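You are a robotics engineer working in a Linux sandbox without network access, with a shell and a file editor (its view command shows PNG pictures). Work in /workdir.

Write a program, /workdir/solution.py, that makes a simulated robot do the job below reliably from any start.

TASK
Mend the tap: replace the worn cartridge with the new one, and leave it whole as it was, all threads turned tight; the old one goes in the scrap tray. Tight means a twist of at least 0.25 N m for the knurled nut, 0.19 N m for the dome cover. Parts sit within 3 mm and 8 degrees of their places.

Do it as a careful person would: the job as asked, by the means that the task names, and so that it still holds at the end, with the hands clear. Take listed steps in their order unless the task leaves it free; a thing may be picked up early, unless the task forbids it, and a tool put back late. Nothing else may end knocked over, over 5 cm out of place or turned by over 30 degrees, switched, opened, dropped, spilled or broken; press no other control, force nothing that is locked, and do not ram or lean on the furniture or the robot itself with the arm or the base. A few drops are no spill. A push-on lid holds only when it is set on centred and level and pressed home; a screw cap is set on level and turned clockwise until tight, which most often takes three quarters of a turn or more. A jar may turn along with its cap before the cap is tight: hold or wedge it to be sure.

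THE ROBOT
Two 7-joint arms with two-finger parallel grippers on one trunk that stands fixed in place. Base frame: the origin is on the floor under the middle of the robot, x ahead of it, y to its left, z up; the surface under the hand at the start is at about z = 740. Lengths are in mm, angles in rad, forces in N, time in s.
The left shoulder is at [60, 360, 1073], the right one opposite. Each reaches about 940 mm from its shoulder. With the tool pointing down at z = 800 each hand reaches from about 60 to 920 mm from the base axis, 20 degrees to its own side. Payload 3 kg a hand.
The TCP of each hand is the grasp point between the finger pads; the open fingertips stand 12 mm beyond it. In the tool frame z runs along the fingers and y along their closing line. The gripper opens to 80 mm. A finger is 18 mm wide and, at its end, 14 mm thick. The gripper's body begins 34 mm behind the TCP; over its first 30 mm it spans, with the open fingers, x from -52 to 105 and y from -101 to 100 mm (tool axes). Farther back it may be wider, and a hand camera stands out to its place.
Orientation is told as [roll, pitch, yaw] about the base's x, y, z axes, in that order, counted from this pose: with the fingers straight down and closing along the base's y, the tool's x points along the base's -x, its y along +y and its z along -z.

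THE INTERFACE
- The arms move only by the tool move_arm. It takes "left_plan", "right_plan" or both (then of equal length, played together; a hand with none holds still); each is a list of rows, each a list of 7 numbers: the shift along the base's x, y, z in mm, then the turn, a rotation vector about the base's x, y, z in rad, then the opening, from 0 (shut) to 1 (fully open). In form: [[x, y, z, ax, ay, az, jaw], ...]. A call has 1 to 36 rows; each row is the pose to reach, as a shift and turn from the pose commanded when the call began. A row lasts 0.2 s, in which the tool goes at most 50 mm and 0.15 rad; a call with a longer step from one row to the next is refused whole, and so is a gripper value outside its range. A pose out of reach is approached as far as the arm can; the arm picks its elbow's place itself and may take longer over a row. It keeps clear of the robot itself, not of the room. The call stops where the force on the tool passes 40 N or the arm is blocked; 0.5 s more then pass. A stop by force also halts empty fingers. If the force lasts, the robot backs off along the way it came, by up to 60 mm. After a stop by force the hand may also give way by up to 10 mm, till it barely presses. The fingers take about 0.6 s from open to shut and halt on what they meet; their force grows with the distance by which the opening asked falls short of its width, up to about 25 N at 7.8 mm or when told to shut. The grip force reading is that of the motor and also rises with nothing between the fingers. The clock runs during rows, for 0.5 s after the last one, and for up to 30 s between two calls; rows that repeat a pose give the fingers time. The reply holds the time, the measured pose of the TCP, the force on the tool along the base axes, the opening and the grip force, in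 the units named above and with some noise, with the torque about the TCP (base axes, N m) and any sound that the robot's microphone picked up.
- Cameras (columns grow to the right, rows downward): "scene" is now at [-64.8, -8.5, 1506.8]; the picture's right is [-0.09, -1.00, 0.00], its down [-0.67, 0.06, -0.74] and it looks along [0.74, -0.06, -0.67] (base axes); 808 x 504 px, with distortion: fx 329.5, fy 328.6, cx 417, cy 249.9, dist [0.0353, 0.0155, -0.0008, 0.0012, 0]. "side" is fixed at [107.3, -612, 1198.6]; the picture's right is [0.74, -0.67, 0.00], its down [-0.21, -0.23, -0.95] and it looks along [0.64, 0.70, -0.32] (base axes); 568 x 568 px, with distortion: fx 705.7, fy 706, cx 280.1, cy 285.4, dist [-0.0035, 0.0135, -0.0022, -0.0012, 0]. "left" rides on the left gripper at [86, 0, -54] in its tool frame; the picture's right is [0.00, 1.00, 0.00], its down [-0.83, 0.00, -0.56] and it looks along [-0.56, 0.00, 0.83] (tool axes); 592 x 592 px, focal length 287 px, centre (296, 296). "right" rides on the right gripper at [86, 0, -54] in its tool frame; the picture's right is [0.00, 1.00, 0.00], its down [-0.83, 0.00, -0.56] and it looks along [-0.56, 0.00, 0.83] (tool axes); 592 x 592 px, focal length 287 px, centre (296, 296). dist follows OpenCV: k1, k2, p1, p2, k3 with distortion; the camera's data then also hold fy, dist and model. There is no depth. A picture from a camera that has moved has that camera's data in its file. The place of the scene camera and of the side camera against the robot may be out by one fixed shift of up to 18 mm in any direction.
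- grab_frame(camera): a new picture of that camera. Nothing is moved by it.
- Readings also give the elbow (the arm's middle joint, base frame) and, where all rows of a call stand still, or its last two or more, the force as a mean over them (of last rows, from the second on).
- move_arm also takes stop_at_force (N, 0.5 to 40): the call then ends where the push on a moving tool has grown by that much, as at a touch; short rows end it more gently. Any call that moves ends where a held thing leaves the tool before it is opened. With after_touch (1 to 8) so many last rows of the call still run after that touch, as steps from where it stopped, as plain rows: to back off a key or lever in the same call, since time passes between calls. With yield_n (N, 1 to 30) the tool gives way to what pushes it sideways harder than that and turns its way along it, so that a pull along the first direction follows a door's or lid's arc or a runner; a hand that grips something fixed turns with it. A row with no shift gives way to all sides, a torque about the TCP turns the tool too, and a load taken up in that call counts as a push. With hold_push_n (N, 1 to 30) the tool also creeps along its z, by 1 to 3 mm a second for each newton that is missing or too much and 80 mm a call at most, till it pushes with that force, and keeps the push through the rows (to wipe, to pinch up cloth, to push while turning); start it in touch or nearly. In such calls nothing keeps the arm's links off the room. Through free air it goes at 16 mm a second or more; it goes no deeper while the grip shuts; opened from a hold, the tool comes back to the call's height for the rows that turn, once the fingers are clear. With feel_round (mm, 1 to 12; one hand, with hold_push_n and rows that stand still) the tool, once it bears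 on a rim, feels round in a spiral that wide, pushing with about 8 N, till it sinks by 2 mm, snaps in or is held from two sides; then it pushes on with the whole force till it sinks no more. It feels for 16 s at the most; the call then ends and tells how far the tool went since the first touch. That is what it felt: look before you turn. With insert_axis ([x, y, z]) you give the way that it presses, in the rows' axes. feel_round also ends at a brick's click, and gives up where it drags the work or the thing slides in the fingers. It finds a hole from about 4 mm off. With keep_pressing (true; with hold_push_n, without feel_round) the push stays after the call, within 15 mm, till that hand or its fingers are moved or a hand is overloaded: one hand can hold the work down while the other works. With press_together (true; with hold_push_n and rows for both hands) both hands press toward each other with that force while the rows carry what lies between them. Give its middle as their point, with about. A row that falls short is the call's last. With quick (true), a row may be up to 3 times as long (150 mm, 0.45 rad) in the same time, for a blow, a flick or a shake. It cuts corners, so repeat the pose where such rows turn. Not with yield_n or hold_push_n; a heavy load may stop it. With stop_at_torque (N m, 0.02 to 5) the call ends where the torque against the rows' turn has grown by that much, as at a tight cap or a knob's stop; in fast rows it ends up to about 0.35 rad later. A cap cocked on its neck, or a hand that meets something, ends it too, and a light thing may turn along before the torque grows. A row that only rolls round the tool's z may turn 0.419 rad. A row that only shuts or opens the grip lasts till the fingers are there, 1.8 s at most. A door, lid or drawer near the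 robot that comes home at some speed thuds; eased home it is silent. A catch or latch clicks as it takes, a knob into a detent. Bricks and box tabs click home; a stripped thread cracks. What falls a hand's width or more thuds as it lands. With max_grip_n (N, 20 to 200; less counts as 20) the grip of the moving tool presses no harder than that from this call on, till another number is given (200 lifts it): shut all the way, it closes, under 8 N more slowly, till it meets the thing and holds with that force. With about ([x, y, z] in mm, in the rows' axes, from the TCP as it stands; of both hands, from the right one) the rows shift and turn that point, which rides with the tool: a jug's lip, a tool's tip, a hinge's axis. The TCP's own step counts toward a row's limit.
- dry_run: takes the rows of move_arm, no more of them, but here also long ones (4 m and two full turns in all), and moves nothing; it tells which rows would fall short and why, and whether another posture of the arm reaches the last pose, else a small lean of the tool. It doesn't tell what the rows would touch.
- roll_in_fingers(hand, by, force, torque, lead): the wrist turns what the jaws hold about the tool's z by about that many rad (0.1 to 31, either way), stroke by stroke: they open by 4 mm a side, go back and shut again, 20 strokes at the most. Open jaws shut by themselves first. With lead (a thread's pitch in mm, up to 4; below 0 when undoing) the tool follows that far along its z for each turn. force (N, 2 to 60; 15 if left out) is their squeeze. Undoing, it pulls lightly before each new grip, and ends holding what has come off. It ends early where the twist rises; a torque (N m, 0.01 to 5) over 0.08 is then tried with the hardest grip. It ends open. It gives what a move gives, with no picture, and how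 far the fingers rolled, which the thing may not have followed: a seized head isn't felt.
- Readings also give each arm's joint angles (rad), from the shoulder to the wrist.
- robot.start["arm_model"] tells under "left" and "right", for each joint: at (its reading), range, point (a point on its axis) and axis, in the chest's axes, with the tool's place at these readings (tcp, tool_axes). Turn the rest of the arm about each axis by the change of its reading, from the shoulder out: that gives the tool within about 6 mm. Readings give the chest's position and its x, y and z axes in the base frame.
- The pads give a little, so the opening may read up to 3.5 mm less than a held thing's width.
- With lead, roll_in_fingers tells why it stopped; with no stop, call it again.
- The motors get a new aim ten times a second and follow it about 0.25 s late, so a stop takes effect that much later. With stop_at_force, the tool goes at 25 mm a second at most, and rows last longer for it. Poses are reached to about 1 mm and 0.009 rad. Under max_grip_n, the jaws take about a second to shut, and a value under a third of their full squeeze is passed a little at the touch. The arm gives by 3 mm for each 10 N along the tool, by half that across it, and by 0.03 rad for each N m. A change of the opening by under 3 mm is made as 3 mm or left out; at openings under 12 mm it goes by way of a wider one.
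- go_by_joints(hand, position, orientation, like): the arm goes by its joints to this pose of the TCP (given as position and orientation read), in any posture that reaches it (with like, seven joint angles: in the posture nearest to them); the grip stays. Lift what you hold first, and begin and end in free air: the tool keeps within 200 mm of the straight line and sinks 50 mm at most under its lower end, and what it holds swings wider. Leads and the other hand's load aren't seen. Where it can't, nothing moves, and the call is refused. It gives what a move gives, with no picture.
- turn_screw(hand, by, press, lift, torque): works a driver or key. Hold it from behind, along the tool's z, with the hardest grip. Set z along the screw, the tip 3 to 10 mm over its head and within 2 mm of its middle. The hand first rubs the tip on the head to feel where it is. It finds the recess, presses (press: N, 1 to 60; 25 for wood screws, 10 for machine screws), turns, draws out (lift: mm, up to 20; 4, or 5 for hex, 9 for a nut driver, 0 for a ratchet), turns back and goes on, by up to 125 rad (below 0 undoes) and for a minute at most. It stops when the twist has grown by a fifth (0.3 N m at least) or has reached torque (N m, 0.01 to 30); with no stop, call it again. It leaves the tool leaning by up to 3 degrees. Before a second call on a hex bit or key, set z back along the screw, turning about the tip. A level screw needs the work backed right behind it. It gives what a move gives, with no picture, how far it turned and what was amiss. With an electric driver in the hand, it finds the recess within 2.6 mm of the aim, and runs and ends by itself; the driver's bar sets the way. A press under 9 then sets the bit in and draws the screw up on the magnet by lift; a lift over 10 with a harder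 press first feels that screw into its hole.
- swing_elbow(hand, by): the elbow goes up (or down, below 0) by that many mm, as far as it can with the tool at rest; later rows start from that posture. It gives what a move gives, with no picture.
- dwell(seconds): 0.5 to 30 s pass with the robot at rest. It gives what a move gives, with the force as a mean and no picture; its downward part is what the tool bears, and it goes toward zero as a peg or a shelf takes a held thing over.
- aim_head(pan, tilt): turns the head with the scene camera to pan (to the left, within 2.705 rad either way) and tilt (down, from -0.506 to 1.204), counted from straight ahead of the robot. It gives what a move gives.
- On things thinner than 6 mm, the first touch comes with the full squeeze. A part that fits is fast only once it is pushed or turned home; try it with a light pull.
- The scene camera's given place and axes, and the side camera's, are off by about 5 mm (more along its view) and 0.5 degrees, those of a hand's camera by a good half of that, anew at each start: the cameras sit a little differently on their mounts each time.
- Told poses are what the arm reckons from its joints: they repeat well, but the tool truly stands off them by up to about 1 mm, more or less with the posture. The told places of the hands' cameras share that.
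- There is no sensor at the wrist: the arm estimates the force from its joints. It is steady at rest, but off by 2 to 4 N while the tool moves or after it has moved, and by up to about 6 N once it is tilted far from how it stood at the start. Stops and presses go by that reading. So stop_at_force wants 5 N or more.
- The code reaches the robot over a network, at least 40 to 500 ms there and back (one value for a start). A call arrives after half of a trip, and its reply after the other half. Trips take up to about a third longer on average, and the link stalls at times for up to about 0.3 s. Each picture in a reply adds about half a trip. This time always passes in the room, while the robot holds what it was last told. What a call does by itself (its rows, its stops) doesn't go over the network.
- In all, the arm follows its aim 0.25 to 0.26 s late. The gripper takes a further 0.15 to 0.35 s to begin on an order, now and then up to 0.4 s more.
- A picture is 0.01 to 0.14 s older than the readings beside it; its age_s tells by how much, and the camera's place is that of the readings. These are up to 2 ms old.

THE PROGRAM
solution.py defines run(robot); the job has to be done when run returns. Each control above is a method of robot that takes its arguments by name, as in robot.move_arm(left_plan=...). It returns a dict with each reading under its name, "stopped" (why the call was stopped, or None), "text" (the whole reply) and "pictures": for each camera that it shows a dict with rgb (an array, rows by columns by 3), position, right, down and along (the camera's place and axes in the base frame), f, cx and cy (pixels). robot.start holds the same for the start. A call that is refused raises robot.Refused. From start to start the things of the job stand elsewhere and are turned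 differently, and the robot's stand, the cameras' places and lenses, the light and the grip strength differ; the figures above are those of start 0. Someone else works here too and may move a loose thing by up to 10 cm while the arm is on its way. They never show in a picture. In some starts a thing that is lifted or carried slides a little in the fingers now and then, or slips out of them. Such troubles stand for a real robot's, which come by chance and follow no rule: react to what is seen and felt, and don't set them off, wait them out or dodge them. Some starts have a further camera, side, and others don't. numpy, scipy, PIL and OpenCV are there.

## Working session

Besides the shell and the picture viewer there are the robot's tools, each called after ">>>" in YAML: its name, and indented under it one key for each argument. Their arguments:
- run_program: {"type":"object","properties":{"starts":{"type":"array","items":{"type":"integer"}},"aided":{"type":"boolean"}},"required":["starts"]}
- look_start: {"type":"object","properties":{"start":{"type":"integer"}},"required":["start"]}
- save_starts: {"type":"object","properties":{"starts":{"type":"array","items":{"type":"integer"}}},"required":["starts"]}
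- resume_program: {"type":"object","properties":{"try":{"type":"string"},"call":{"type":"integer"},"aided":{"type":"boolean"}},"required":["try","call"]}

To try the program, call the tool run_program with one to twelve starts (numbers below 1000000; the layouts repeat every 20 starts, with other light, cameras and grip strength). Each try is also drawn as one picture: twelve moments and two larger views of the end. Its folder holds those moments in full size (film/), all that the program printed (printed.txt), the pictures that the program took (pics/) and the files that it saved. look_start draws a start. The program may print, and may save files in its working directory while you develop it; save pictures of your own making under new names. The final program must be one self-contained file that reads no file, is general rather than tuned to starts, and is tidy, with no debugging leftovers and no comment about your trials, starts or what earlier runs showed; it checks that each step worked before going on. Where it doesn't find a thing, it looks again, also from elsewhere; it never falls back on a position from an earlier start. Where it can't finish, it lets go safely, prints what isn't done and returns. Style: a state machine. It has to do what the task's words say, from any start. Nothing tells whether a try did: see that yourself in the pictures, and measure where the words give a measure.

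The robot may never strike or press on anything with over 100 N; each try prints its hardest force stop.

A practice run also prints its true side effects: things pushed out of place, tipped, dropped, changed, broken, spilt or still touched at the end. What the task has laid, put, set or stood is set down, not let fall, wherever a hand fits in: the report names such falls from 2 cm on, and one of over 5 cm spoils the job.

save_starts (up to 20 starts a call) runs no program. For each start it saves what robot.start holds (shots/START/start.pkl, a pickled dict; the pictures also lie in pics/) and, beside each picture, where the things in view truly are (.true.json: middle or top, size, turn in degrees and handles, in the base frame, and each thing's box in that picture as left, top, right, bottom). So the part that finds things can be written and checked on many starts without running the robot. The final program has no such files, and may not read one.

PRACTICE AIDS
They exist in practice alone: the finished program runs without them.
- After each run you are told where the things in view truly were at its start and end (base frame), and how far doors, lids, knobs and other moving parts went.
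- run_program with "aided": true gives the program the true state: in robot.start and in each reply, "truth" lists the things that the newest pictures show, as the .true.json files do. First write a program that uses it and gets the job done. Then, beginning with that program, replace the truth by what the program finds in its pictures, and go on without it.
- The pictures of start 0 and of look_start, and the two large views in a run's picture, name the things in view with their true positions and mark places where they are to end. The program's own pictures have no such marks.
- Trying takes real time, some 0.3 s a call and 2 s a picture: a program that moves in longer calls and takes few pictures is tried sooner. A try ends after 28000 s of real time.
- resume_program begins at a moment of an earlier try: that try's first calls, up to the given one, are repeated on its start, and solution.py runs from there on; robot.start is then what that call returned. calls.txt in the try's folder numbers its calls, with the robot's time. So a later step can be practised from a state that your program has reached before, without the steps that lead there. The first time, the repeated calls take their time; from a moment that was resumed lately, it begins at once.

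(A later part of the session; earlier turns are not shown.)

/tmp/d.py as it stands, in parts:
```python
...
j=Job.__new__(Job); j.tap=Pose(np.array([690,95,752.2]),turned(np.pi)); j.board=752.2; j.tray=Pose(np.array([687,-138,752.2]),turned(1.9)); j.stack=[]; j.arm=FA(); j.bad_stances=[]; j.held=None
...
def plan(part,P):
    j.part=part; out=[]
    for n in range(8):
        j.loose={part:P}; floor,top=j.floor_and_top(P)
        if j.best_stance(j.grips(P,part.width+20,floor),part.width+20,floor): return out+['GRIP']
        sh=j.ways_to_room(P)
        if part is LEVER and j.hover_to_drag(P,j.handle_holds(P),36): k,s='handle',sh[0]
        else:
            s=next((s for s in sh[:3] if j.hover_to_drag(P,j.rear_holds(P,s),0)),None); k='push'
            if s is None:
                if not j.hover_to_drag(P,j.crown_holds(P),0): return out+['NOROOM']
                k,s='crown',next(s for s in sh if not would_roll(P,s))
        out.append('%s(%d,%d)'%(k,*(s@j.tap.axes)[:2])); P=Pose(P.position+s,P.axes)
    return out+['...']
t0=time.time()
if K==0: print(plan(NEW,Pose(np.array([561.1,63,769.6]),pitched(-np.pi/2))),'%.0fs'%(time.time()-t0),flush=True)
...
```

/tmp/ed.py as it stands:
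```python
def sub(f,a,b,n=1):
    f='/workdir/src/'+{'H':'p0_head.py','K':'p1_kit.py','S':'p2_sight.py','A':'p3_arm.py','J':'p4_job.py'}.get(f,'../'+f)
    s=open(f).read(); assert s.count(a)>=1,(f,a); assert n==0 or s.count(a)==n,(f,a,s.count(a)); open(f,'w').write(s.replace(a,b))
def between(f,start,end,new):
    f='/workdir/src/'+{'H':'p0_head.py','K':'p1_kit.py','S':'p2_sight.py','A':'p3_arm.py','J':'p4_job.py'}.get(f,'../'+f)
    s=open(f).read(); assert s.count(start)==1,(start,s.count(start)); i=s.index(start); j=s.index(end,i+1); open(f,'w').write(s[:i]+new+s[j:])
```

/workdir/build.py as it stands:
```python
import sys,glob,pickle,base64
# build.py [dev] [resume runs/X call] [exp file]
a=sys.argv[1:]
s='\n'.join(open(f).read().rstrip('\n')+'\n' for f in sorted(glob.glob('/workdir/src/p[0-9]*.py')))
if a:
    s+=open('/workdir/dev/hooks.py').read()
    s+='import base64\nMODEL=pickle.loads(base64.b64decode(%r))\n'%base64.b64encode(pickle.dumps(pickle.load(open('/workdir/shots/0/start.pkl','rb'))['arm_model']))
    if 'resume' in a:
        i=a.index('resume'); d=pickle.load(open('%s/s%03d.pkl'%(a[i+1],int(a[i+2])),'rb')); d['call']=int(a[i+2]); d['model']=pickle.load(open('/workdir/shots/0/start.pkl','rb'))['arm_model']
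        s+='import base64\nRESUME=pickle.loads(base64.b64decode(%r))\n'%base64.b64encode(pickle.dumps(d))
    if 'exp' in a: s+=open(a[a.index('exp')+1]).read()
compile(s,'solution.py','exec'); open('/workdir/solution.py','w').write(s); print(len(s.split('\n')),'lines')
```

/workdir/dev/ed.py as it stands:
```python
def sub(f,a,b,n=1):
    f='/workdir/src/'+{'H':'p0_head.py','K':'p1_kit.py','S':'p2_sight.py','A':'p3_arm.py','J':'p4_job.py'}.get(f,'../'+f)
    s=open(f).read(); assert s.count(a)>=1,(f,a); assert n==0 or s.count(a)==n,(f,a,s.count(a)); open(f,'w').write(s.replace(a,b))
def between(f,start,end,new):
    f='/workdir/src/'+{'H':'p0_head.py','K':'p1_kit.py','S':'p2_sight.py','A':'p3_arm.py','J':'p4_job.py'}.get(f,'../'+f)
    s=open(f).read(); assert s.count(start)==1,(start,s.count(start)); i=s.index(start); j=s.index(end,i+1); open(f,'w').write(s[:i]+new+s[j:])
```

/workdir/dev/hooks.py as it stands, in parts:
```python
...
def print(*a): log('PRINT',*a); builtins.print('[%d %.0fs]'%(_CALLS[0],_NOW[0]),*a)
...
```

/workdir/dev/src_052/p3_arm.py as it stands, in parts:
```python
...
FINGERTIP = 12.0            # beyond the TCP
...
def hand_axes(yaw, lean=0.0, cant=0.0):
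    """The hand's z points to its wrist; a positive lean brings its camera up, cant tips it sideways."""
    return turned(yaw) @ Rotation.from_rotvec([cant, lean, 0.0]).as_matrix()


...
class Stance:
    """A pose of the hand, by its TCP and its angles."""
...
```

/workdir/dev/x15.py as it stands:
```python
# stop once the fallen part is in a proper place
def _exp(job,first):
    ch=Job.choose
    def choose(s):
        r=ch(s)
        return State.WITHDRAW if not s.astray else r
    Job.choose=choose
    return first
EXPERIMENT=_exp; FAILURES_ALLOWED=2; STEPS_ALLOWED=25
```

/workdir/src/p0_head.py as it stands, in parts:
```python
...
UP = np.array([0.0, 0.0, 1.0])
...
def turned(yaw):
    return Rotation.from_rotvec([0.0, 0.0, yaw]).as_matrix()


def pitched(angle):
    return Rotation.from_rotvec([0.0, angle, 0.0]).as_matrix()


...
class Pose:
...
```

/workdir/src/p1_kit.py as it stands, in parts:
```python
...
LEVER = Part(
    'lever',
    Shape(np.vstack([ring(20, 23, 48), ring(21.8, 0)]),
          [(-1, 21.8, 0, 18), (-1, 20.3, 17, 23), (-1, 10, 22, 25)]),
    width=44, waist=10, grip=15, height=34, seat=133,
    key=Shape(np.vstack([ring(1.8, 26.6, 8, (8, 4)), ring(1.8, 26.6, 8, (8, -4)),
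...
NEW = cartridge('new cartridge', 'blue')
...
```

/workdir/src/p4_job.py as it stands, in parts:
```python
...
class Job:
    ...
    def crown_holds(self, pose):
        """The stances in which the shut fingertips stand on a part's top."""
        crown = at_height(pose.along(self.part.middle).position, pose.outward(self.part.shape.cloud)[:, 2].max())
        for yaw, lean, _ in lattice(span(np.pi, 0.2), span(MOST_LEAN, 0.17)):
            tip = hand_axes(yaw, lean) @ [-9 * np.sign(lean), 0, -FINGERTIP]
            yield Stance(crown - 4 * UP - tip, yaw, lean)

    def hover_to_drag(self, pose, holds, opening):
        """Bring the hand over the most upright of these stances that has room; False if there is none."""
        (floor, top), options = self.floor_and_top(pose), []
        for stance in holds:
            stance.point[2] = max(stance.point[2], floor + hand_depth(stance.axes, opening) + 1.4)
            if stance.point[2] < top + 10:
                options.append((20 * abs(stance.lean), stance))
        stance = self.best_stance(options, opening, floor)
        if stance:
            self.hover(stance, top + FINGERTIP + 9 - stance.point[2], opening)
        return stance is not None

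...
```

```bash
cd /workdir && grep -v "  move\|picture" runs/060_start19/log.txt | cut -c1-200 | head -150
```

```text
 405    0.0 STATE PICK_UP new cartridge left
 408  739.8 SPOT [568.2 375.2 752.2]
 408  739.8 STANCE None
 408  739.8 STATE DRAG new cartridge left
 409  739.8 STANCE (array([487.3,  81.3, 780.7]), np.float64(-0.19), np.float64(-0.68), 0.0)
 417  759.5 STATE CHECK_PLACE new cartridge left
 420  767.3 TWISTED left [-2.1  1.4  2.2  2.5 -1.   1.8  0.6]
 421  772.6    go_b l 0   {'hand': 'left', 'position': [399.2, 486.6, 1092.7], 'orientation': [-0.003, -0.002, 0.002], 'like': [0.119, -0.26, 0.086, 2.194, 0.023, 1.208, 0.194]} -> [399.0, 486.7, 1092
 421  772.6 UNTWIST left [-0.  -0.6 -0.3  2.6 -0.2  1.2 -0.2]
 427  780.8 ASKEW 0.77 0.66 new cartridge tilt 90 mid [530.1  41.3 768.3] | truth [532.0, 44.0, 769.0] 90
 427  780.8 LOCATE new cartridge [565.6  35.5 768.4] yaw -98.5 tilt 90.1 ERR [32.1 -8.3 20.4] 90.5 truetilt 90
 427  780.8 STATE PICK_UP new cartridge left
 430  790.7 SPOT [568.2 375.2 752.2]
 430  790.7 STANCE None
 430  790.7 STATE DRAG new cartridge left
 430  790.7 STANCE None
 430  790.7 STANCE None
 430  790.7 STANCE None
 430  790.7 STANCE None
 431  790.7 STANCE (array([535.1,  25.8, 785.4]), np.float64(-1.8), np.float64(0.68), 0.0)
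 440  818.6 STATE CHECK_PLACE new cartridge left
 447  827.4 ASKEW 0.23 0.73 new cartridge tilt 84 mid [526.3  38.5 767.3] | truth [531.0, 46.0, 769.0] 90
 450  833.4 LEADS [(63, 539, 40)] | truth [531.0, 46.0, 769.0]
 456  849.4 ASKEW 0.81 0.74 new cartridge tilt 90 mid [528.8  43.1 769.3] | truth [531.0, 46.0, 769.0] 90
 456  849.4 LOCATE new cartridge [564.   35.4 769. ] yaw -105.7 tilt 89.6 ERR [ 31.5 -10.3  21. ] 86.3 truetilt 90
 456  849.4 STATE PICK_UP new cartridge left
 459  857.1 SPOT [568.2 375.2 752.2]
 459  857.1 STANCE None
 459  857.1 STATE DRAG new cartridge left
 459  857.1 STANCE None
 459  857.1 STANCE None
 459  857.1 STANCE None
 459  857.1 STANCE None
 460  857.1 STANCE (array([533.8,  27.2, 786.4]), np.float64(-1.8), np.float64(0.68), 0.0)
 469  884.1 STATE CHECK_PLACE new cartridge left
 476  893.0 ASKEW 0.22 0.73 new cartridge tilt 83 mid [526.   41.3 767.8] | truth [530.0, 48.0, 769.0] 90
 479  898.9 LEADS [(60, 537, 44)] | truth [530.0, 48.0, 769.0]
 485  913.9 ASKEW 0.80 0.58 new cartridge tilt 90 mid [528.1  45.4 769.1] | truth [530.0, 48.0, 769.0] 90
 485  913.9 LOCATE new cartridge [563.1  37.1 768.9] yaw -106.1 tilt 89.6 ERR [ 31.6 -10.6  20.9] 86.9 truetilt 90
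 485  913.9 STATE PICK_UP new cartridge left
 488  922.3 SPOT [568.2 375.2 752.2]
 488  922.3 STANCE None
 488  922.3 STATE DRAG new cartridge left
 488  922.3 STANCE None
 488  922.3 STANCE None
 488  922.3 STANCE None
 488  922.3 STANCE None
 489  922.3 STANCE (array([533. ,  29.3, 786.2]), np.float64(-1.8), np.float64(0.68), 0.0)
 498  951.4 STATE CHECK_PLACE new cartridge left
 505  960.1 ASKEW 0.25 0.76 new cartridge tilt 84 mid [524.5  42.4 767.5] | truth [529.0, 49.0, 769.0] 90
 508  964.3 LEADS [(62, 537, 44)] | truth [529.0, 49.0, 769.0]
 514  978.8 ASKEW 0.79 0.68 new cartridge tilt 90 mid [527.3  46.8 768.5] | truth [529.0, 49.0, 769.0] 90
 514  978.8 LOCATE new cartridge [562.3  38.2 768.2] yaw -105.8 tilt 89.6 ERR [ 31.9 -10.4  20.2] 87.2 truetilt 90
 514  978.8 STATE PICK_UP new cartridge left
 517  987.0 SPOT [568.2 375.2 752.2]
 517  987.0 STANCE None
 517  987.0 STATE DRAG new cartridge left
 517  987.0 STANCE None
 517  987.0 STANCE None
 517  987.0 STANCE None
 517  987.0 STANCE None
 518  987.0 STANCE (array([532.2,  30.6, 785.6]), np.float64(-1.8), np.float64(0.68), 0.0)
 528 1016.1 STATE CHECK_PLACE new cartridge left
 535 1024.9 ASKEW 0.25 0.76 new cartridge tilt 80 mid [523.4  47.5 766.6] | truth [527.0, 55.0, 769.0] 90
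 539 1029.9 LEADS [(34, 534, 45)] | truth [527.0, 55.0, 769.0]
 545 1045.2 ASKEW 0.76 0.69 new cartridge tilt 89 mid [524.9  52.4 768.4] | truth [527.0, 55.0, 769.0] 90
 545 1045.2 LOCATE new cartridge [559.8  43.6 767.7] yaw -106.7 tilt 88.9 ERR [ 34.3 -11.7  18.7] -92.7 truetilt 90
 545 1045.2 STATE PICK_UP new cartridge left
 549 1055.8 SPOT [568.2 375.2 752.2]
 549 1055.8 STANCE None
 549 1055.8 STATE DRAG new cartridge left
 549 1055.8 STANCE None
 549 1055.8 STANCE None
 549 1055.8 STANCE None
 549 1055.8 STANCE None
 550 1055.8 STANCE (array([526.9,  36.8, 783. ]), np.float64(-2.0), np.float64(0.85), 0.0)
 560 1085.9 STATE CHECK_PLACE new cartridge left
 567 1095.6 ASKEW 0.25 0.34 new cartridge tilt 113 mid [551.7  36.8 769.8] | truth [534.0, 77.0, 768.0] 90
 570 1099.9 LEADS [(56, 543, 72)] | truth [534.0, 77.0, 768.0]
 576 1116.4 ASKEW 0.56 0.30 new cartridge tilt 88 mid [532.7  75.  769.2] | truth [534.0, 77.0, 768.0] 90
 579 1122.7 LEADS [(68, 541, 76), (10, 557, 52)] | truth [534.0, 77.0, 768.0]
 585 1138.0 ASKEW 0.27 0.76 new cartridge tilt 17 mid [544.6  53.4 813. ] | truth [534.0, 77.0, 768.0] 90
 588 1144.8 LEADS [(60, 543, 75)] | truth [534.0, 77.0, 768.0]
 591 1157.4 LEADS [(72, 541, 77), (20, 575, 54)] | truth [534.0, 77.0, 768.0]
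 597 1172.0 ASKEW 0.23 0.61 new cartridge tilt 107 mid [566.8  66.3 774.2] | truth [534.0, 77.0, 768.0] 90
 601 1177.6 LEADS [] | truth [534.0, 77.0, 768.0]
 605 1187.2 LEADS [] | truth [534.0, 77.0, 768.0]
 606 1196.6 TWISTED left [ 2.1  0.7 -2.5  2.6  0.4  1.2 -0.7]
 607 1202.0    go_b l 0   {'hand': 'left', 'position': [399.8, 485.7, 1092.9], 'orientation': [-0.002, 0.002, 0.006], 'like': [0.119, -0.26, 0.086, 2.194, 0.023, 1.208, 0.194]} -> [400.1, 485.6, 1092.
 607 1202.0 UNTWIST left [-0.  -0.6 -0.3  2.6 -0.2  1.2 -0.2]
 610 1205.2 LEADS [] | truth [534.0, 77.0, 768.0]
 614 1215.1 LEADS [(7, 540, -417)] | truth [534.0, 77.0, 768.0]
 622 1235.9 ASKEW 0.25 0.73 new cartridge tilt 97 mid [ 531.7 -423.7  760.3] | truth [534.0, 77.0, 768.0] 90
 627 1249.6 LEADS [] | truth [534.0, 77.0, 768.0]
 627 1249.6 PRINT CHECK_PLACE: the new cartridge is not to be found
 627 1249.6 STATE RECOVER new cartridge left
 628 1261.4 STATE CHOOSE new cartridge left
 628 1261.4 STATE CHECK_PLACE new cartridge left
 634 1268.6 ASKEW 0.18 0.72 new cartridge tilt 35 mid [543.2  41.7 794.8] | truth [534.0, 77.0, 768.0] 90
 637 1273.7 LEADS [(66, 542, 74)] | truth [534.0, 77.0, 768.0]
 643 1293.0 ASKEW 0.55 0.41 new cartridge tilt 89 mid [532.9  74.7 769.4] | truth [534.0, 77.0, 768.0] 90
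 646 1299.9 LEADS [(67, 540, 75), (16, 557, 54)] | truth [534.0, 77.0, 768.0]
 652 1317.0 ASKEW 0.57 0.76 new cartridge tilt 89 mid [532.6  75.  769.6] | truth [534.0, 77.0, 768.0] 90
 652 1317.0 LOCATE new cartridge [567.8  67.5 768.9] yaw -98.8 tilt 88.8 ERR [32.4 -9.2 25.9] 93.2 truetilt 90
 652 1317.0 STATE PICK_UP new cartridge left
 655 1325.8 SPOT [568.2 375.2 752.2]
 655 1325.8 STANCE None
 655 1325.8 STATE DRAG new cartridge left
 655 1325.8 STANCE None
 655 1325.8 STANCE None
 655 1325.8 STANCE None
 655 1325.8 STANCE None
 656 1325.8 STANCE (array([535.5,  59.3, 798.4]), np.float64(1.2), np.float64(-0.85), 0.0)
 666 1355.9 STATE CHECK_PLACE new cartridge left
 668 1362.0 TWISTED left [ 2.1  0.7 -2.5  2.6  0.4  1.2 -0.7]
 669 1367.4    go_b l 0   {'hand': 'left', 'position': [399.6, 485.7, 1091.7], 'orientation': [-0.003, -0.005, 0.003], 'like': [0.119, -0.26, 0.086, 2.194, 0.023, 1.208, 0.194]} -> [399.5, 486.5, 1091
 669 1367.4 UNTWIST left [-0.  -0.6 -0.3  2.6 -0.2  1.2 -0.2]
 676 1376.6 ASKEW 0.23 0.82 new cartridge tilt 2 mid [552.3  67.7 780.6] | truth [538.0, 82.0, 768.0] 90
 679 1382.3 LEADS [(67, 544, 78), (5, 564, 62)] | truth [538.0, 82.0, 768.0]
 685 1401.3 ASKEW 0.52 0.37 new cartridge tilt 89 mid [535.5  79.5 768.3] | truth [538.0, 82.0, 768.0] 90
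 691 1414.1 ASKEW 0.46 0.50 new cartridge tilt 94 mid [537.1  79.3 767.7] | truth [538.0, 82.0, 768.0] 90
 694 1420.2 LEADS [(68, 545, 77)] | truth [538.0, 82.0, 768.0]
 697 1432.1 LEADS [(65, 546, 76), (6, 541, 46)] | truth [538.0, 82.0, 768.0]
 703 1449.3 ASKEW 0.26 0.82 new cartridge tilt 25 mid [543.2  57.  810.6] | truth [538.0, 82.0, 768.0] 90
 707 1456.3 LEADS [(67, 543, 80), (15, 568, 61)] | truth [538.0, 82.0, 768.0]
 711 1467.5 LEADS [] | truth [538.0, 82.0, 768.0]
 714 1479.4 LEADS [] | truth [538.0, 82.0, 768.0]
 718 1494.0 LEADS [] | truth [538.0, 82.0, 768.0]
 722 1507.5 LEADS [] | truth [538.0, 82.0, 768.0]
 725 1522.3 LEADS [] | truth [538.0, 82.0, 768.0]
 725 1522.3 PRINT CHECK_PLACE: the new cartridge is not to be found
 725 1522.3 STATE RECOVER new cartridge left
 726 1532.7 STATE CHOOSE new cartridge left
 726 1532.7 STATE GIVE_UP new cartridge left
 726 1532.7 STATE WITHDRAW new cartridge left
 727 1535.0 PRINT Not done: the new cartridge is not fast in its place; the knurled nut is not fast in its place; the dome cover is not fast in its place; the lever is not fast in its place.
 727 1535.0 END cpu 349
```

```bash
cd /workdir && sed -n '/^ 431/,/^ 440/p' runs/060_start19/log.txt | cut -c1-190; python - <<'E'
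exec(open('/tmp/ed.py').read())
sub('J',"tip = hand_axes(yaw, lean) @ [-9 * np.sign(lean), 0, -FINGERTIP]\n            yield Stance(crown - 4 * UP - tip, yaw, lean)","lowest_edge = hand_axes(yaw, lean) @ [9 * np.sign(lean), 0, -FINGERTIP]\n            yield Stance(crown - 4 * UP - lowest_edge, yaw, lean)")
E
grep -n "def would_roll" -A8 src/*.py; python build.py; cat > /tmp/d3.py <<'E'
exec(open('/tmp/d.py').read().split('t0=time.time()')[0].replace('part is LEVER and j.hover','part.handle and j.hover'))
j.tap=Pose(np.array([688.2,95.2,752.2]),turned(np.pi))
for p in ([565.6,35.5,769],[565.6,50,769],[565.6,60,769],[575,67,769]):
    print(p,plan(NEW,Pose(np.array(p),turned(-0.16)@pitched(-np.pi/2))),flush=True)
E
OMP_NUM_THREADS=1 python /tmp/d3.py 0; grep -l "STATE DRAG" runs/*/log.txt
```

```text
 431  790.7 STANCE (array([535.1,  25.8, 785.4]), np.float64(-1.8), np.float64(0.68), 0.0)
 432  804.3    move l 25 [ -41.  -367.8  -20. ] -2.96  -> [535.4, 25.0, 952.0] [-0.002, 0.002, -1.799] F [-1.5, 1.0, 0.1] Mz 0.0 op 0.0 24.5 
 433  806.1    move l 6 [0. 0. 0.] 0.00  -> [535.9, 25.5, 952.1] [0.002, 0.676, -1.799] F [0.5, 2.3, 0.8] Mz -0.04 op 0.0 24.5 
 434  808.0    move l 6 [   0.    -0.  -145.4] 0.00  -> [534.6, 26.0, 806.3] [0.0, 0.676, -1.799] F [1.0, 0.6, 0.5] Mz -0.01 op 0.0 25.2 
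 435  811.4    move l 25 [  0.    0.  -29.3] 0.00 {'stop_at_force': 6} -> [535.4, 25.1, 794.8] [0.0, 0.676, -1.799] F [1.0, 1.5, 0.4] Mz -0.06 op 0.0 25.5 ['stopped in row 14 (left hand): th
 436  812.4    move l 2 [ 0.   0.  -2.5] 0.00  -> [535.5, 23.8, 794.5] [-0.002, 0.682, -1.801] F [0.3, 1.1, 4.6] Mz -0.03 op 0.0 24.6 
 437  813.2    move l 1 [0.  0.  2.5] 0.00  -> [535.5, 25.4, 794.8] [-0.002, 0.684, -1.801] F [1.4, 0.7, 0.5] Mz -0.05 op 0.0 25.6 
 438  814.1    move l 1 [ 0.  0. -3.] 0.00  -> [535.2, 24.0, 794.2] [-0.002, 0.682, -1.801] F [-0.2, 0.3, 6.4] Mz -0.01 op 0.0 24.9 
 439  816.5    move l 9 [-34.2 -11.1   0. ] 0.00 {'stop_at_force': 22} -> [500.9, 14.2, 791.9] [0.0, 0.684, -1.801] F [2.4, 1.8, 1.5] Mz 0.01 op 0.0 25.0 
 440  818.6    move l 7 [  0.    0.  160.4] 0.00  -> [500.7, 14.5, 952.5] [-0.001, 0.682, -1.801] F [1.0, 0.3, 0.1] Mz -0.11 op 0.0 25.3 
src/p0_head.py:77:def would_roll(pose, shift):
src/p0_head.py-78-    """Whether a round part at this pose rolls when its top is drawn this way."""
src/p0_head.py-79-    axis = pose.axes[:, 2]
src/p0_head.py-80-    return abs(axis[2]) < 0.4 and abs(axis @ unit(shift)) < 0.85
src/p0_head.py-81-
src/p0_head.py-82-
src/p0_head.py-83-@dataclass(eq=False)
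src/p0_head.py-84-class Pose:
src/p0_head.py-85-    position: np.ndarray
2212 lines
[565.6, 35.5, 769] ['handle(11,34)', 'handle(29,21)', 'GRIP']
[565.6, 50, 769] ['crown(34,11)', 'GRIP']
[565.6, 60, 769] ['crown(-29,21)', 'crown(34,11)', 'handle(11,34)', 'handle(29,21)', 'GRIP']
[575, 67, 769] ['NOROOM']
runs/029_start13/log.txt
runs/030_start8/log.txt
runs/031_start8/log.txt
runs/032_start8/log.txt
runs/033_start8/log.txt
runs/041_start12/log.txt
runs/041_start19/log.txt
runs/041_start7/log.txt
runs/054_start110/log.txt
runs/055_start110/log.txt
runs/056_start19/log.txt
runs/057_start19/log.txt
runs/058_start19/log.txt
runs/059_start19/log.txt
runs/060_start19/log.txt
```

```bash
cd /workdir && sed -i 's/STEPS_ALLOWED=25/STEPS_ALLOWED=16/; s/FAILURES_ALLOWED=2/FAILURES_ALLOWED=1/' dev/x15.py && python build.py dev resume runs/060_start19 514 exp dev/x15.py
```

```text
2334 lines
```

>>> resume_program:
  try: "060_start19"
  call: 514
  aided: true

```text
start 19: the program ran to its end; ended at 1022 s after 14 calls; force stops 0; side effects: none; picture: runs/061_start19/film.png
truly, at the start (base frame, mm): new cartridge middle [552.0, -157.0, 788.0], turned 135.0 degrees; dome cover middle [690.0, 95.0, 869.0], turned -90.0 degrees; mixer lever middle [651.0, 95.0, 902.0], turned -90.0 degrees; scrap top [687.0, -138.0, 756.0], turned -161.0 degrees; scrap tray middle [687.0, -138.0, 766.0], turned -161.0 degrees; old mixer tap middle [626.0, 95.0, 810.0], turned -90.0 degrees; tap kit board middle [620.0, 95.0, 746.0], turned -90.0 degrees
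truly, at the end (base frame, mm): new cartridge middle [529.0, 49.0, 769.0], turned -103.0 degrees; knurled nut middle [671.0, 275.0, 759.0], turned -91.0 degrees; dome cover middle [571.0, 276.0, 764.0], turned -22.0 degrees; mixer lever middle [574.0, -325.0, 769.0], turned 11.0 degrees; worn cartridge middle [684.0, -140.0, 792.0], turned -90.0 degrees; scrap top [687.0, -138.0, 756.0], turned -161.0 degrees; folded work shorts middle [652.0, -536.0, 764.0], turned -89.0 degrees; folded work shorts middle [634.0, -551.0, 748.0], turned -91.0 degrees
[517 982s] DRAG: there is no room for the hand at the new cartridge
[527 1008s] DRAG: there is no room for the hand at the new cartridge
[528 1022s] Not done: the new cartridge is not fast in its place; the knurled nut is not fast in its place; the dome cover is not fast in its place; the lever is not fast in its place.
```

```bash
cd /workdir && python - <<'E'
exec(open('/tmp/ed.py').read())
sub('J',"if stance.point[2] < top + 10:","if stance.point[2] < top + FINGERTIP:")
E
python build.py; cat > /tmp/d3.py <<'E'
exec(open('/tmp/d.py').read().split('t0=time.time()')[0].replace('part is LEVER and j.hover','part.handle and j.hover'))
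j.tap=Pose(np.array([688.2,95.2,752.2]),turned(np.pi))
for p,a in (([562.3,38.2,769],-.24),([565.6,60,769],-.16),([575,67,769],-.16)):
    print(p,plan(NEW,Pose(np.array(p),turned(a)@pitched(-np.pi/2)@turned(1.5))),flush=True)
E
OMP_NUM_THREADS=1 python /tmp/d3.py 0;  python build.py dev resume runs/060_start19 514 exp dev/x15.py
```

```text
2212 lines
[562.3, 38.2, 769] ['crown(34,11)', 'GRIP']
[565.6, 60, 769] ['crown(-29,21)', 'crown(34,11)', 'handle(11,34)', 'handle(29,21)', 'GRIP']
[575, 67, 769] ['NOROOM']
2334 lines
```

>>> resume_program:
  try: "060_start19"
  call: 514
  aided: true

```text
start 19: the program ran to its end; ended at 1345 s after 161 calls; force stops 0; side effects: none; picture: runs/062_start19/film.png
truly, at the start (base frame, mm): new cartridge middle [552.0, -157.0, 788.0], turned 135.0 degrees; dome cover middle [690.0, 95.0, 869.0], turned -90.0 degrees; mixer lever middle [651.0, 95.0, 902.0], turned -90.0 degrees; scrap top [687.0, -138.0, 756.0], turned -161.0 degrees; scrap tray middle [687.0, -138.0, 766.0], turned -161.0 degrees; old mixer tap middle [626.0, 95.0, 810.0], turned -90.0 degrees; tap kit board middle [620.0, 95.0, 746.0], turned -90.0 degrees
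truly, at the end (base frame, mm): new cartridge middle [520.0, 49.0, 771.0], turned 69.0 degrees; knurled nut middle [671.0, 275.0, 759.0], turned -91.0 degrees; dome cover middle [571.0, 276.0, 764.0], turned -22.0 degrees; mixer lever middle [574.0, -325.0, 769.0], turned 11.0 degrees; worn cartridge middle [684.0, -140.0, 792.0], turned -90.0 degrees; scrap top [687.0, -138.0, 756.0], turned -161.0 degrees; folded work shorts middle [652.0, -536.0, 764.0], turned -89.0 degrees; folded work shorts middle [634.0, -551.0, 748.0], turned -91.0 degrees
[675 1344s] Not done: the new cartridge is not fast in its place; the knurled nut is not fast in its place; the dome cover is not fast in its place; the lever is not fast in its place.
```

```bash
cd /workdir && grep -v "picture\|STANCE None" runs/062_start19/log.txt | cut -c1-180 | awk '/STATE DRAG/{d=1} /STATE CHECK/{d=0} d||!/ move /' | head -120
```

```text
 514    0.0 STATE PICK_UP new cartridge left
 517  981.9 SPOT [568.2 375.2 752.2]
 517  981.9 STATE DRAG new cartridge left
 518  981.9 STANCE (array([534.8,  41.8, 796.6]), np.float64(-1.8), np.float64(0.85), 0.0)
 519  995.4    move l 25 [ -41.9 -351.5  -20. ] -2.93  -> [535.2, 41.9, 952.2] [0.002, 0.005, -1.806] F [-1.8, 1.6, -0.7] Mz -0.08 op 0.0 24.6 
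 520  997.6    move l 8 [0. 0. 0.] 0.00  -> [535.7, 42.7, 953.0] [-0.003, 0.852, -1.803] F [0.6, 1.3, 1.6] Mz -0.15 op 0.0 25.0 
 521  998.4    move l 1 [-0.9 -0.9 -0.8] 0.00  -> [534.3, 41.3, 952.0] [-0.004, 0.85, -1.806] F [1.2, 1.8, 2.2] Mz -0.12 op 0.0 24.8 
 522 1000.3    move l 6 [   0.    -0.  -145.3] 0.00  -> [533.6, 41.8, 806.0] [-0.004, 0.852, -1.805] F [0.3, 0.9, 1.7] Mz -0.08 op 0.0 25.0 
 523 1001.1    move l 1 [ 1.2 -0.   0.9] 0.00  -> [535.2, 41.6, 807.6] [-0.004, 0.85, -1.806] F [-0.1, 0.9, 1.2] Mz -0.18 op 0.0 25.0 
 524 1003.5    move l 16 [  0.    0.  -18.3] 0.00 {'stop_at_force': 6} -> [535.4, 41.0, 801.1] [-0.004, 0.85, -1.806] F [0.4, 0.7, 1.8] Mz -0.1 op 0.0 25.2 ['stopped in row 9 (left
 525 1004.5    move l 2 [ 0.   0.  -2.5] -0.00  -> [535.5, 40.7, 801.0] [-0.002, 0.85, -1.803] F [0.1, 1.0, 7.3] Mz -0.13 op 0.0 25.5 
 526 1005.4    move l 1 [0.  0.  2.5] 0.00  -> [535.5, 41.5, 801.1] [-0.003, 0.85, -1.807] F [0.4, 0.6, 1.2] Mz -0.13 op 0.0 24.6 
 527 1006.2    move l 1 [ 0.  0. -3.] 0.00  -> [536.3, 40.5, 800.9] [-0.002, 0.85, -1.803] F [0.4, 1.0, 6.7] Mz -0.15 op 0.0 25.3 
 528 1008.6    move l 9 [-34.2 -11.1   0. ] 0.00 {'stop_at_force': 22} -> [501.5, 30.0, 798.2] [0.001, 0.85, -1.803] F [1.8, 0.5, 1.6] Mz -0.03 op 0.0 24.9 
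 529 1010.7    move l 7 [  0.    0.  154.1] 0.00  -> [501.3, 30.3, 951.9] [0.002, 0.848, -1.803] F [0.8, 0.3, 1.0] Mz -0.05 op 0.0 24.7 
 529 1010.7 STATE CHECK_PLACE new cartridge left
 536 1019.9 ASKEW 0.23 0.60 new cartridge tilt 76 mid [511.4  49.  786.8] | truth [522.0, 55.0, 769.0] 90
 539 1025.8 LEADS [(66, 528, 50)] | truth [522.0, 55.0, 769.0]
 545 1042.1 ASKEW 0.79 0.63 new cartridge tilt 89 mid [520.   52.6 768.9] | truth [522.0, 55.0, 769.0] 90
 545 1042.1 LOCATE new cartridge [554.8  43.3 768.1] yaw 85.4 tilt 88.7 ERR [ 34.2 -12.1  19.1] 100.4 truetilt 90
 545 1042.1 STATE PICK_UP new cartridge left
 548 1049.9 SPOT [568.2 375.2 752.2]
 548 1049.9 STATE DRAG new cartridge left
 549 1049.9 STANCE (array([527.4,  47.4, 797. ]), np.float64(-1.8), np.float64(0.85), 0.0)
 550 1063.1    move l 24 [ -50.3 -345.4  -20. ] -2.88  -> [527.6, 47.5, 952.1] [-0.005, 0.002, -1.8] F [-0.9, 3.0, -1.8] Mz -0.06 op 0.0 25.0 
 551 1065.3    move l 8 [0. 0. 0.] 0.00  -> [528.1, 48.0, 952.1] [0.01, 0.85, -1.785] F [0.9, 0.9, 1.8] Mz -0.09 op 0.0 25.3 
 552 1067.2    move l 6 [   0.     0.  -144.9] 0.00  -> [527.6, 47.4, 806.5] [0.01, 0.85, -1.785] F [1.0, 0.9, 2.3] Mz -0.01 op 0.0 25.1 
 553 1069.4    move l 16 [  0.    0.  -18.3] 0.00 {'stop_at_force': 6} -> [527.9, 48.1, 801.3] [0.009, 0.848, -1.787] F [1.3, 1.1, 3.0] Mz -0.01 op 0.0 24.7 ['stopped in row 8 (lef
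 554 1070.5    move l 2 [ 0.   0.  -2.5] 0.00  -> [527.4, 47.2, 800.9] [-0.002, 0.847, -1.796] F [1.0, 0.8, 10.4] Mz -0.03 op 0.0 25.2 
 555 1071.3    move l 1 [0.  0.  2.5] 0.00  -> [527.3, 48.2, 800.9] [-0.003, 0.848, -1.798] F [1.4, 1.1, 3.1] Mz -0.01 op 0.0 25.6 
 556 1072.1    move l 1 [ 0.  0. -3.] 0.00  -> [527.8, 47.2, 800.9] [0.0, 0.849, -1.794] F [1.9, 1.1, 8.6] Mz 0.02 op 0.0 24.9 
 557 1074.8    move l 10 [ 29.1 -21.2   0. ] 0.00 {'stop_at_force': 22} -> [556.2, 26.6, 797.8] [-0.005, 0.848, -1.798] F [-0.3, 2.4, 2.1] Mz -0.28 op 0.0 24.9 
 558 1076.8    move l 7 [  0.    0.  153.9] 0.00  -> [556.6, 27.0, 952.8] [-0.004, 0.845, -1.796] F [0.3, 1.2, 1.1] Mz -0.16 op 0.0 25.0 
 558 1076.8 STATE CHECK_PLACE new cartridge left
 565 1086.2 ASKEW 0.27 0.93 new cartridge tilt 2 mid [544.5  46.6 780.8] | truth [529.0, 58.0, 770.0] 90
 568 1092.6 LEADS [(62, 536, 54)] | truth [529.0, 58.0, 770.0]
 574 1107.2 ASKEW 0.74 0.82 new cartridge tilt 91 mid [527.1  56.8 769.6] | truth [529.0, 58.0, 770.0] 90
 574 1107.2 LOCATE new cartridge [561.8  47.2 770.4] yaw -109.3 tilt 91.3 ERR [ 34.3 -11.2  25.4] -94.3 truetilt 90
 574 1107.2 STATE PICK_UP new cartridge left
 577 1114.8 SPOT [568.2 375.2 752.2]
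 577 1114.8 STATE DRAG new cartridge left
 578 1114.8 STANCE (array([534.6,  51.6, 798.3]), np.float64(-1.8), np.float64(0.85), 0.0)
 579 1127.3    move l 24 [ -43.4 -341.1  -20. ] -2.87  -> [534.4, 51.1, 952.3] [0.0, 0.0, -1.805] F [-1.6, 0.3, -1.6] Mz 0.0 op 0.0 24.7 
 580 1129.6    move l 8 [0. 0. 0.] 0.00  -> [534.5, 52.2, 952.3] [-0.004, 0.846, -1.81] F [0.4, 1.4, 1.3] Mz -0.16 op 0.0 24.9 
 581 1131.5    move l 6 [   0.    -0.  -141.7] 0.00  -> [533.5, 51.2, 809.7] [-0.009, 0.85, -1.812] F [1.5, 2.1, 1.9] Mz -0.08 op 0.0 24.8 
 582 1134.5    move l 17 [  0.    0.  -20.2] 0.00 {'stop_at_force': 6} -> [534.9, 50.6, 801.1] [-0.009, 0.848, -1.812] F [1.5, 1.7, 1.9] Mz -0.02 op 0.0 24.9 ['stopped in row 11 (l
 583 1135.5    move l 2 [ 0.   0.  -2.5] -0.00  -> [534.4, 50.8, 801.1] [0.007, 0.85, -1.799] F [1.5, 1.5, 5.9] Mz -0.09 op 0.0 24.4 
 584 1136.3    move l 1 [0.  0.  2.5] 0.00  -> [534.1, 51.1, 801.1] [0.005, 0.85, -1.801] F [1.3, 0.6, 2.0] Mz -0.06 op 0.0 24.9 
 585 1137.2    move l 1 [ 0.  0. -3.] 0.00  -> [534.9, 50.4, 801.0] [0.007, 0.85, -1.799] F [1.0, 1.4, 8.0] Mz -0.07 op 0.0 25.4 
 586 1139.8    move l 10 [ 29.1 -21.2   0. ] 0.00 {'stop_at_force': 22} -> [563.1, 30.4, 798.0] [0.004, 0.85, -1.801] F [-1.4, 0.1, 1.9] Mz -0.18 op 0.0 24.7 
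 587 1141.8    move l 7 [  0.    0.  154.1] 0.00  -> [563.3, 30.7, 952.2] [0.005, 0.848, -1.801] F [1.7, 1.3, 2.1] Mz -0.04 op 0.0 25.1 
 587 1141.8 STATE CHECK_PLACE new cartridge left
 594 1151.2 ASKEW 0.24 0.82 new cartridge tilt 37 mid [545.5  42.2 792.1] | truth [534.0, 64.0, 771.0] 90
 597 1155.6 LEADS [(56, 541, 62)] | truth [534.0, 64.0, 771.0]
 603 1170.3 ASKEW 0.64 0.39 new cartridge tilt 89 mid [532.4  62.  769. ] | truth [534.0, 64.0, 771.0] 90
 603 1170.3 LOCATE new cartridge [567.5  54.  768.5] yaw 84.8 tilt 89.2 ERR [ 35.  -10.3  23.5] 97.8 truetilt 90
 603 1170.3 STATE PICK_UP new cartridge left
 606 1178.0 SPOT [568.2 375.2 752.2]
 606 1178.0 STATE DRAG new cartridge left
 607 1178.0 STANCE (array([540.6,  59.6, 797.4]), np.float64(-1.6), np.float64(0.68), 0.0)
 608 1190.2    move l 22 [ -38.  -332.7  -20. ] -2.62  -> [539.6, 60.5, 952.3] [0.0, 0.007, -1.599] F [-2.5, -0.4, -0.8] Mz 0.06 op 0.0 24.8 
 609 1192.1    move l 6 [0. 0. 0.] 0.00  -> [539.9, 60.4, 952.3] [0.01, 0.682, -1.588] F [0.4, 1.3, 0.4] Mz -0.13 op 0.0 24.9 
 610 1193.9    move l 6 [   0.    -0.  -144.8] 0.00  -> [540.1, 60.7, 807.2] [0.009, 0.682, -1.588] F [-0.6, 0.6, 1.5] Mz -0.14 op 0.0 25.1 
 611 1196.2    move l 16 [  0.   0. -18.] 0.00 {'stop_at_force': 6} -> [540.2, 60.1, 801.4] [0.008, 0.681, -1.59] F [-0.7, 0.2, 2.1] Mz -0.15 op 0.0 24.6 ['stopped in row 8 (left h
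 612 1197.2    move l 2 [ 0.   0.  -2.5] 0.00  -> [540.2, 59.7, 801.4] [-0.002, 0.683, -1.597] F [-1.0, 1.3, 5.9] Mz -0.18 op 0.0 24.5 
 613 1198.0    move l 1 [0.  0.  2.5] 0.00  -> [540.3, 60.8, 801.1] [-0.004, 0.683, -1.597] F [-0.8, 0.6, 2.3] Mz -0.21 op 0.0 24.7 
 614 1198.9    move l 1 [ 0.  0. -3.] 0.00  -> [540.4, 60.5, 801.1] [-0.002, 0.683, -1.595] F [-2.0, 2.0, 7.6] Mz -0.22 op 0.0 25.5 
 615 1201.5    move l 10 [ 29.1 -21.2   0. ] 0.00 {'stop_at_force': 22} -> [568.8, 39.0, 801.3] [-0.002, 0.681, -1.594] F [-2.5, 2.8, 8.8] Mz -0.02 op 0.0 25.6 
 616 1203.5    move l 7 [  0.    0.  153.8] 0.00  -> [568.9, 38.8, 952.1] [-0.002, 0.681, -1.597] F [0.1, 1.5, 1.3] Mz -0.12 op 0.0 25.6 
 616 1203.5 STATE CHECK_PLACE new cartridge left
 623 1212.1 ASKEW 0.76 0.72 new cartridge tilt 89 mid [560.7  40.2 768.4] | truth [563.0, 42.0, 770.0] 90
 623 1212.1 LOCATE new cartridge [595.6  31.4 768. ] yaw -104.9 tilt 89.4 ERR [ 34.1 -10.9  23. ] -91.9 truetilt 90
 623 1212.1 STATE PICK_UP new cartridge left
 626 1220.6 SPOT [568.2 375.2 752.2]
 626 1220.6 STATE DRAG new cartridge left
 627 1220.6 STANCE (array([568.2,  35.2, 796.4]), np.float64(-1.8), np.float64(0.85), 0.0)
 628 1237.3    move l 25 [  -6.2 -345.2  -19.2] -2.93  -> [568.2, 49.7, 953.0] [-0.002, 0.007, -1.689] F [-0.1, 2.0, -2.4] Mz 0.09 op 0.0 24.8 
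 629 1238.1    move l 1 [ -0.2 -13.8  -0.8] -0.12  -> [568.0, 35.3, 952.0] [-0.002, 0.0, -1.808] F [-1.9, 2.2, 0.3] Mz -0.07 op 0.0 24.5 
 630 1240.4    move l 8 [0. 0. 0.] 0.00  -> [568.0, 35.4, 952.7] [-0.005, 0.853, -1.805] F [1.0, 1.0, 1.3] Mz 0.01 op 0.0 25.1 
 631 1242.3    move l 6 [   0.     0.  -145.5] 0.00  -> [568.0, 34.7, 806.6] [-0.005, 0.855, -1.803] F [1.5, 2.7, 2.5] Mz -0.01 op 0.0 25.3 
 632 1244.5    move l 16 [  0.    0.  -18.3] 0.00 {'stop_at_force': 6} -> [568.0, 34.4, 801.1] [-0.005, 0.855, -1.805] F [1.5, 1.7, 2.1] Mz 0.0 op 0.0 24.6 ['stopped in row 8 (left
 633 1245.6    move l 2 [ 0.   0.  -2.5] -0.00  -> [568.4, 34.0, 801.0] [0.0, 0.846, -1.801] F [1.2, 1.9, 7.9] Mz -0.02 op 0.0 25.1 
 634 1246.4    move l 1 [0.  0.  2.5] 0.00  -> [567.7, 34.8, 801.1] [-0.002, 0.845, -1.803] F [1.2, 0.9, 2.0] Mz 0.02 op 0.0 24.4 
 635 1247.2    move l 1 [ 0.  0. -3.] 0.00  -> [568.2, 34.2, 801.0] [0.0, 0.845, -1.801] F [0.4, 1.4, 6.9] Mz -0.07 op 0.0 25.3 
 636 1249.7    move l 9 [-36.   0.   0.] 0.00 {'stop_at_force': 22} -> [532.1, 34.9, 797.9] [-0.002, 0.845, -1.803] F [0.8, 1.3, 1.4] Mz -0.08 op 0.0 24.7 
 637 1251.7    move l 7 [  0.    0.  154.1] 0.00  -> [532.3, 35.9, 952.3] [-0.004, 0.845, -1.803] F [0.8, 1.5, 1.2] Mz -0.1 op 0.0 24.8 
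 638 1252.8    move l 1 [-0.3 -1.5 -0.1] -0.00  -> [532.0, 33.6, 952.0] [-0.005, 0.854, -1.813] F [0.5, 1.3, 1.1] Mz -0.13 op 0.0 25.0 
 638 1252.8 STATE CHECK_PLACE new cartridge left
 645 1262.0 ASKEW 0.29 0.71 new cartridge tilt 88 mid [552.4  51.4 770.1] | truth [555.0, 47.0, 771.0] 90
 646 1272.9 TWISTED left [ 2.1  0.7 -2.6  2.6  0.4  1.2 -0.7]
 647 1278.0    go_b l 0   {'hand': 'left', 'position': [399.2, 485.5, 1092.2], 'orientation': [0.002, 0.0, -0.003], 'like': [0.119, -0.26, 0.086, 2.194, 0.023, 1.208, 0.194]} -> [3
 647 1278.0 UNTWIST left [-0.  -0.6 -0.3  2.6 -0.2  1.2 -0.2]
 650 1281.8 LEADS [(67, 560, 43), (7, 535, 53)] | truth [555.0, 47.0, 771.0]
 656 1298.3 ASKEW 0.78 0.87 new cartridge tilt 90 mid [553.2  45.7 769. ] | truth [555.0, 47.0, 771.0] 90
 656 1298.3 LOCATE new cartridge [587.3  34.1 769.3] yaw 74.5 tilt 90.5 ERR [ 33.7 -13.4  20.3] 93.5 truetilt 90
 656 1298.3 STATE PICK_UP new cartridge left
 659 1305.6 SPOT [568.2 375.2 752.2]
 659 1305.6 STATE DRAG new cartridge left
 660 1305.6 STANCE (array([561.2,  42.4, 797.7]), np.float64(-1.6), np.float64(0.68), 0.0)
 661 1320.7    move l 24 [ -14.6 -351.3  -20. ] -2.78  -> [561.6, 42.1, 952.7] [-0.002, 0.002, -1.606] F [-1.1, 3.2, -0.9] Mz -0.05 op 0.0 25.3 
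 662 1322.7    move l 6 [0. 0. 0.] 0.00  -> [562.2, 42.4, 953.4] [0.0, 0.679, -1.604] F [0.0, 0.7, 1.1] Mz -0.12 op 0.0 24.5 
 663 1323.5    move l 1 [-1.   0.  -1.2] 0.00  -> [560.6, 43.0, 951.2] [0.0, 0.679, -1.606] F [0.3, 0.5, 1.4] Mz -0.11 op 0.0 25.1 
 664 1325.3    move l 6 [   0.     0.  -141.8] 0.00  -> [560.1, 41.9, 808.9] [0.0, 0.679, -1.604] F [-0.3, 0.8, 2.5] Mz -0.09 op 0.0 25.4 
 665 1326.2    move l 1 [1.1 0.5 1.5] 0.00  -> [561.9, 42.3, 810.9] [0.0, 0.679, -1.596] F [-1.0, 0.9, 2.1] Mz -0.13 op 0.0 25.1 
 666 1329.3    move l 18 [  0.    0.  -20.7] 0.00 {'stop_at_force': 6} -> [561.7, 42.0, 801.5] [-0.002, 0.679, -1.597] F [-0.3, 0.4, 3.1] Mz -0.15 op 0.0 25.0 ['stopped in row 12 (
 667 1330.3    move l 2 [ 0.   0.  -2.5] -0.00  -> [561.8, 42.2, 801.5] [0.0, 0.679, -1.596] F [-3.4, -0.3, 12.9] Mz -0.15 op 0.0 25.2 
 668 1331.1    move l 1 [0.  0.  2.5] 0.00  -> [561.9, 43.0, 801.7] [-0.002, 0.679, -1.596] F [-0.6, 0.2, 2.5] Mz -0.15 op 0.0 25.2 
 669 1332.0    move l 1 [ 0.  0. -3.] 0.00  -> [561.8, 41.8, 801.5] [0.0, 0.679, -1.596] F [-2.4, 0.5, 8.0] Mz -0.11 op 0.0 24.7 
 670 1334.4    move l 9 [-36.   0.   0.] 0.00 {'stop_at_force': 22} -> [526.8, 42.7, 801.1] [0.003, 0.679, -1.594] F [2.5, 1.2, 9.2] Mz 0.06 op 0.0 25.4 
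 671 1336.5    move l 7 [  0.    0.  153.7] 0.00  -> [525.9, 43.0, 951.8] [-0.002, 0.677, -1.595] F [0.6, 0.6, 0.9] Mz -0.2 op 0.0 25.0 
 671 1336.5 STATE GIVE_UP new cartridge left
 672 1337.5    move l 2 [0. 0. 0.] -0.00  -> [525.7, 43.0, 952.2] [0.0, 0.687, -1.596] F [0.1, 0.9, 1.2] Mz -0.2 op 14.0 0.0 
 673 1338.3    move l 1 [0.  0.  0.4] 0.00  -> [525.7, 43.0, 952.1] [0.0, 0.687, -1.596] F [0.1, 0.8, 1.3] Mz -0.2 op 14.0 0.0 
 673 1338.3 STATE WITHDRAW new cartridge left
 674 1340.3    move l 6 [0. 0. 0.] -0.00  -> [525.2, 42.5, 952.2] [0.001, 0.002, -1.594] F [-2.6, 1.0, -0.4] Mz -0.01 op 14.0 0.1 
 675 1344.5    move l 14 [-125.9  442.7  140. ] 1.59  -> [400.3, 485.6, 1092.1] [0.0, 0.003, -0.003] F [-1.0, 0.5, -0.2] Mz 0.02 op 79.6 0.0 
 675 1344.5 PRINT Not done: the new cartridge is not fast in its place; the knurled nut is not fast in its place; the dome cover is not fast in its place; the lever is not fast in 
 675 1344.5 END cpu 125
```

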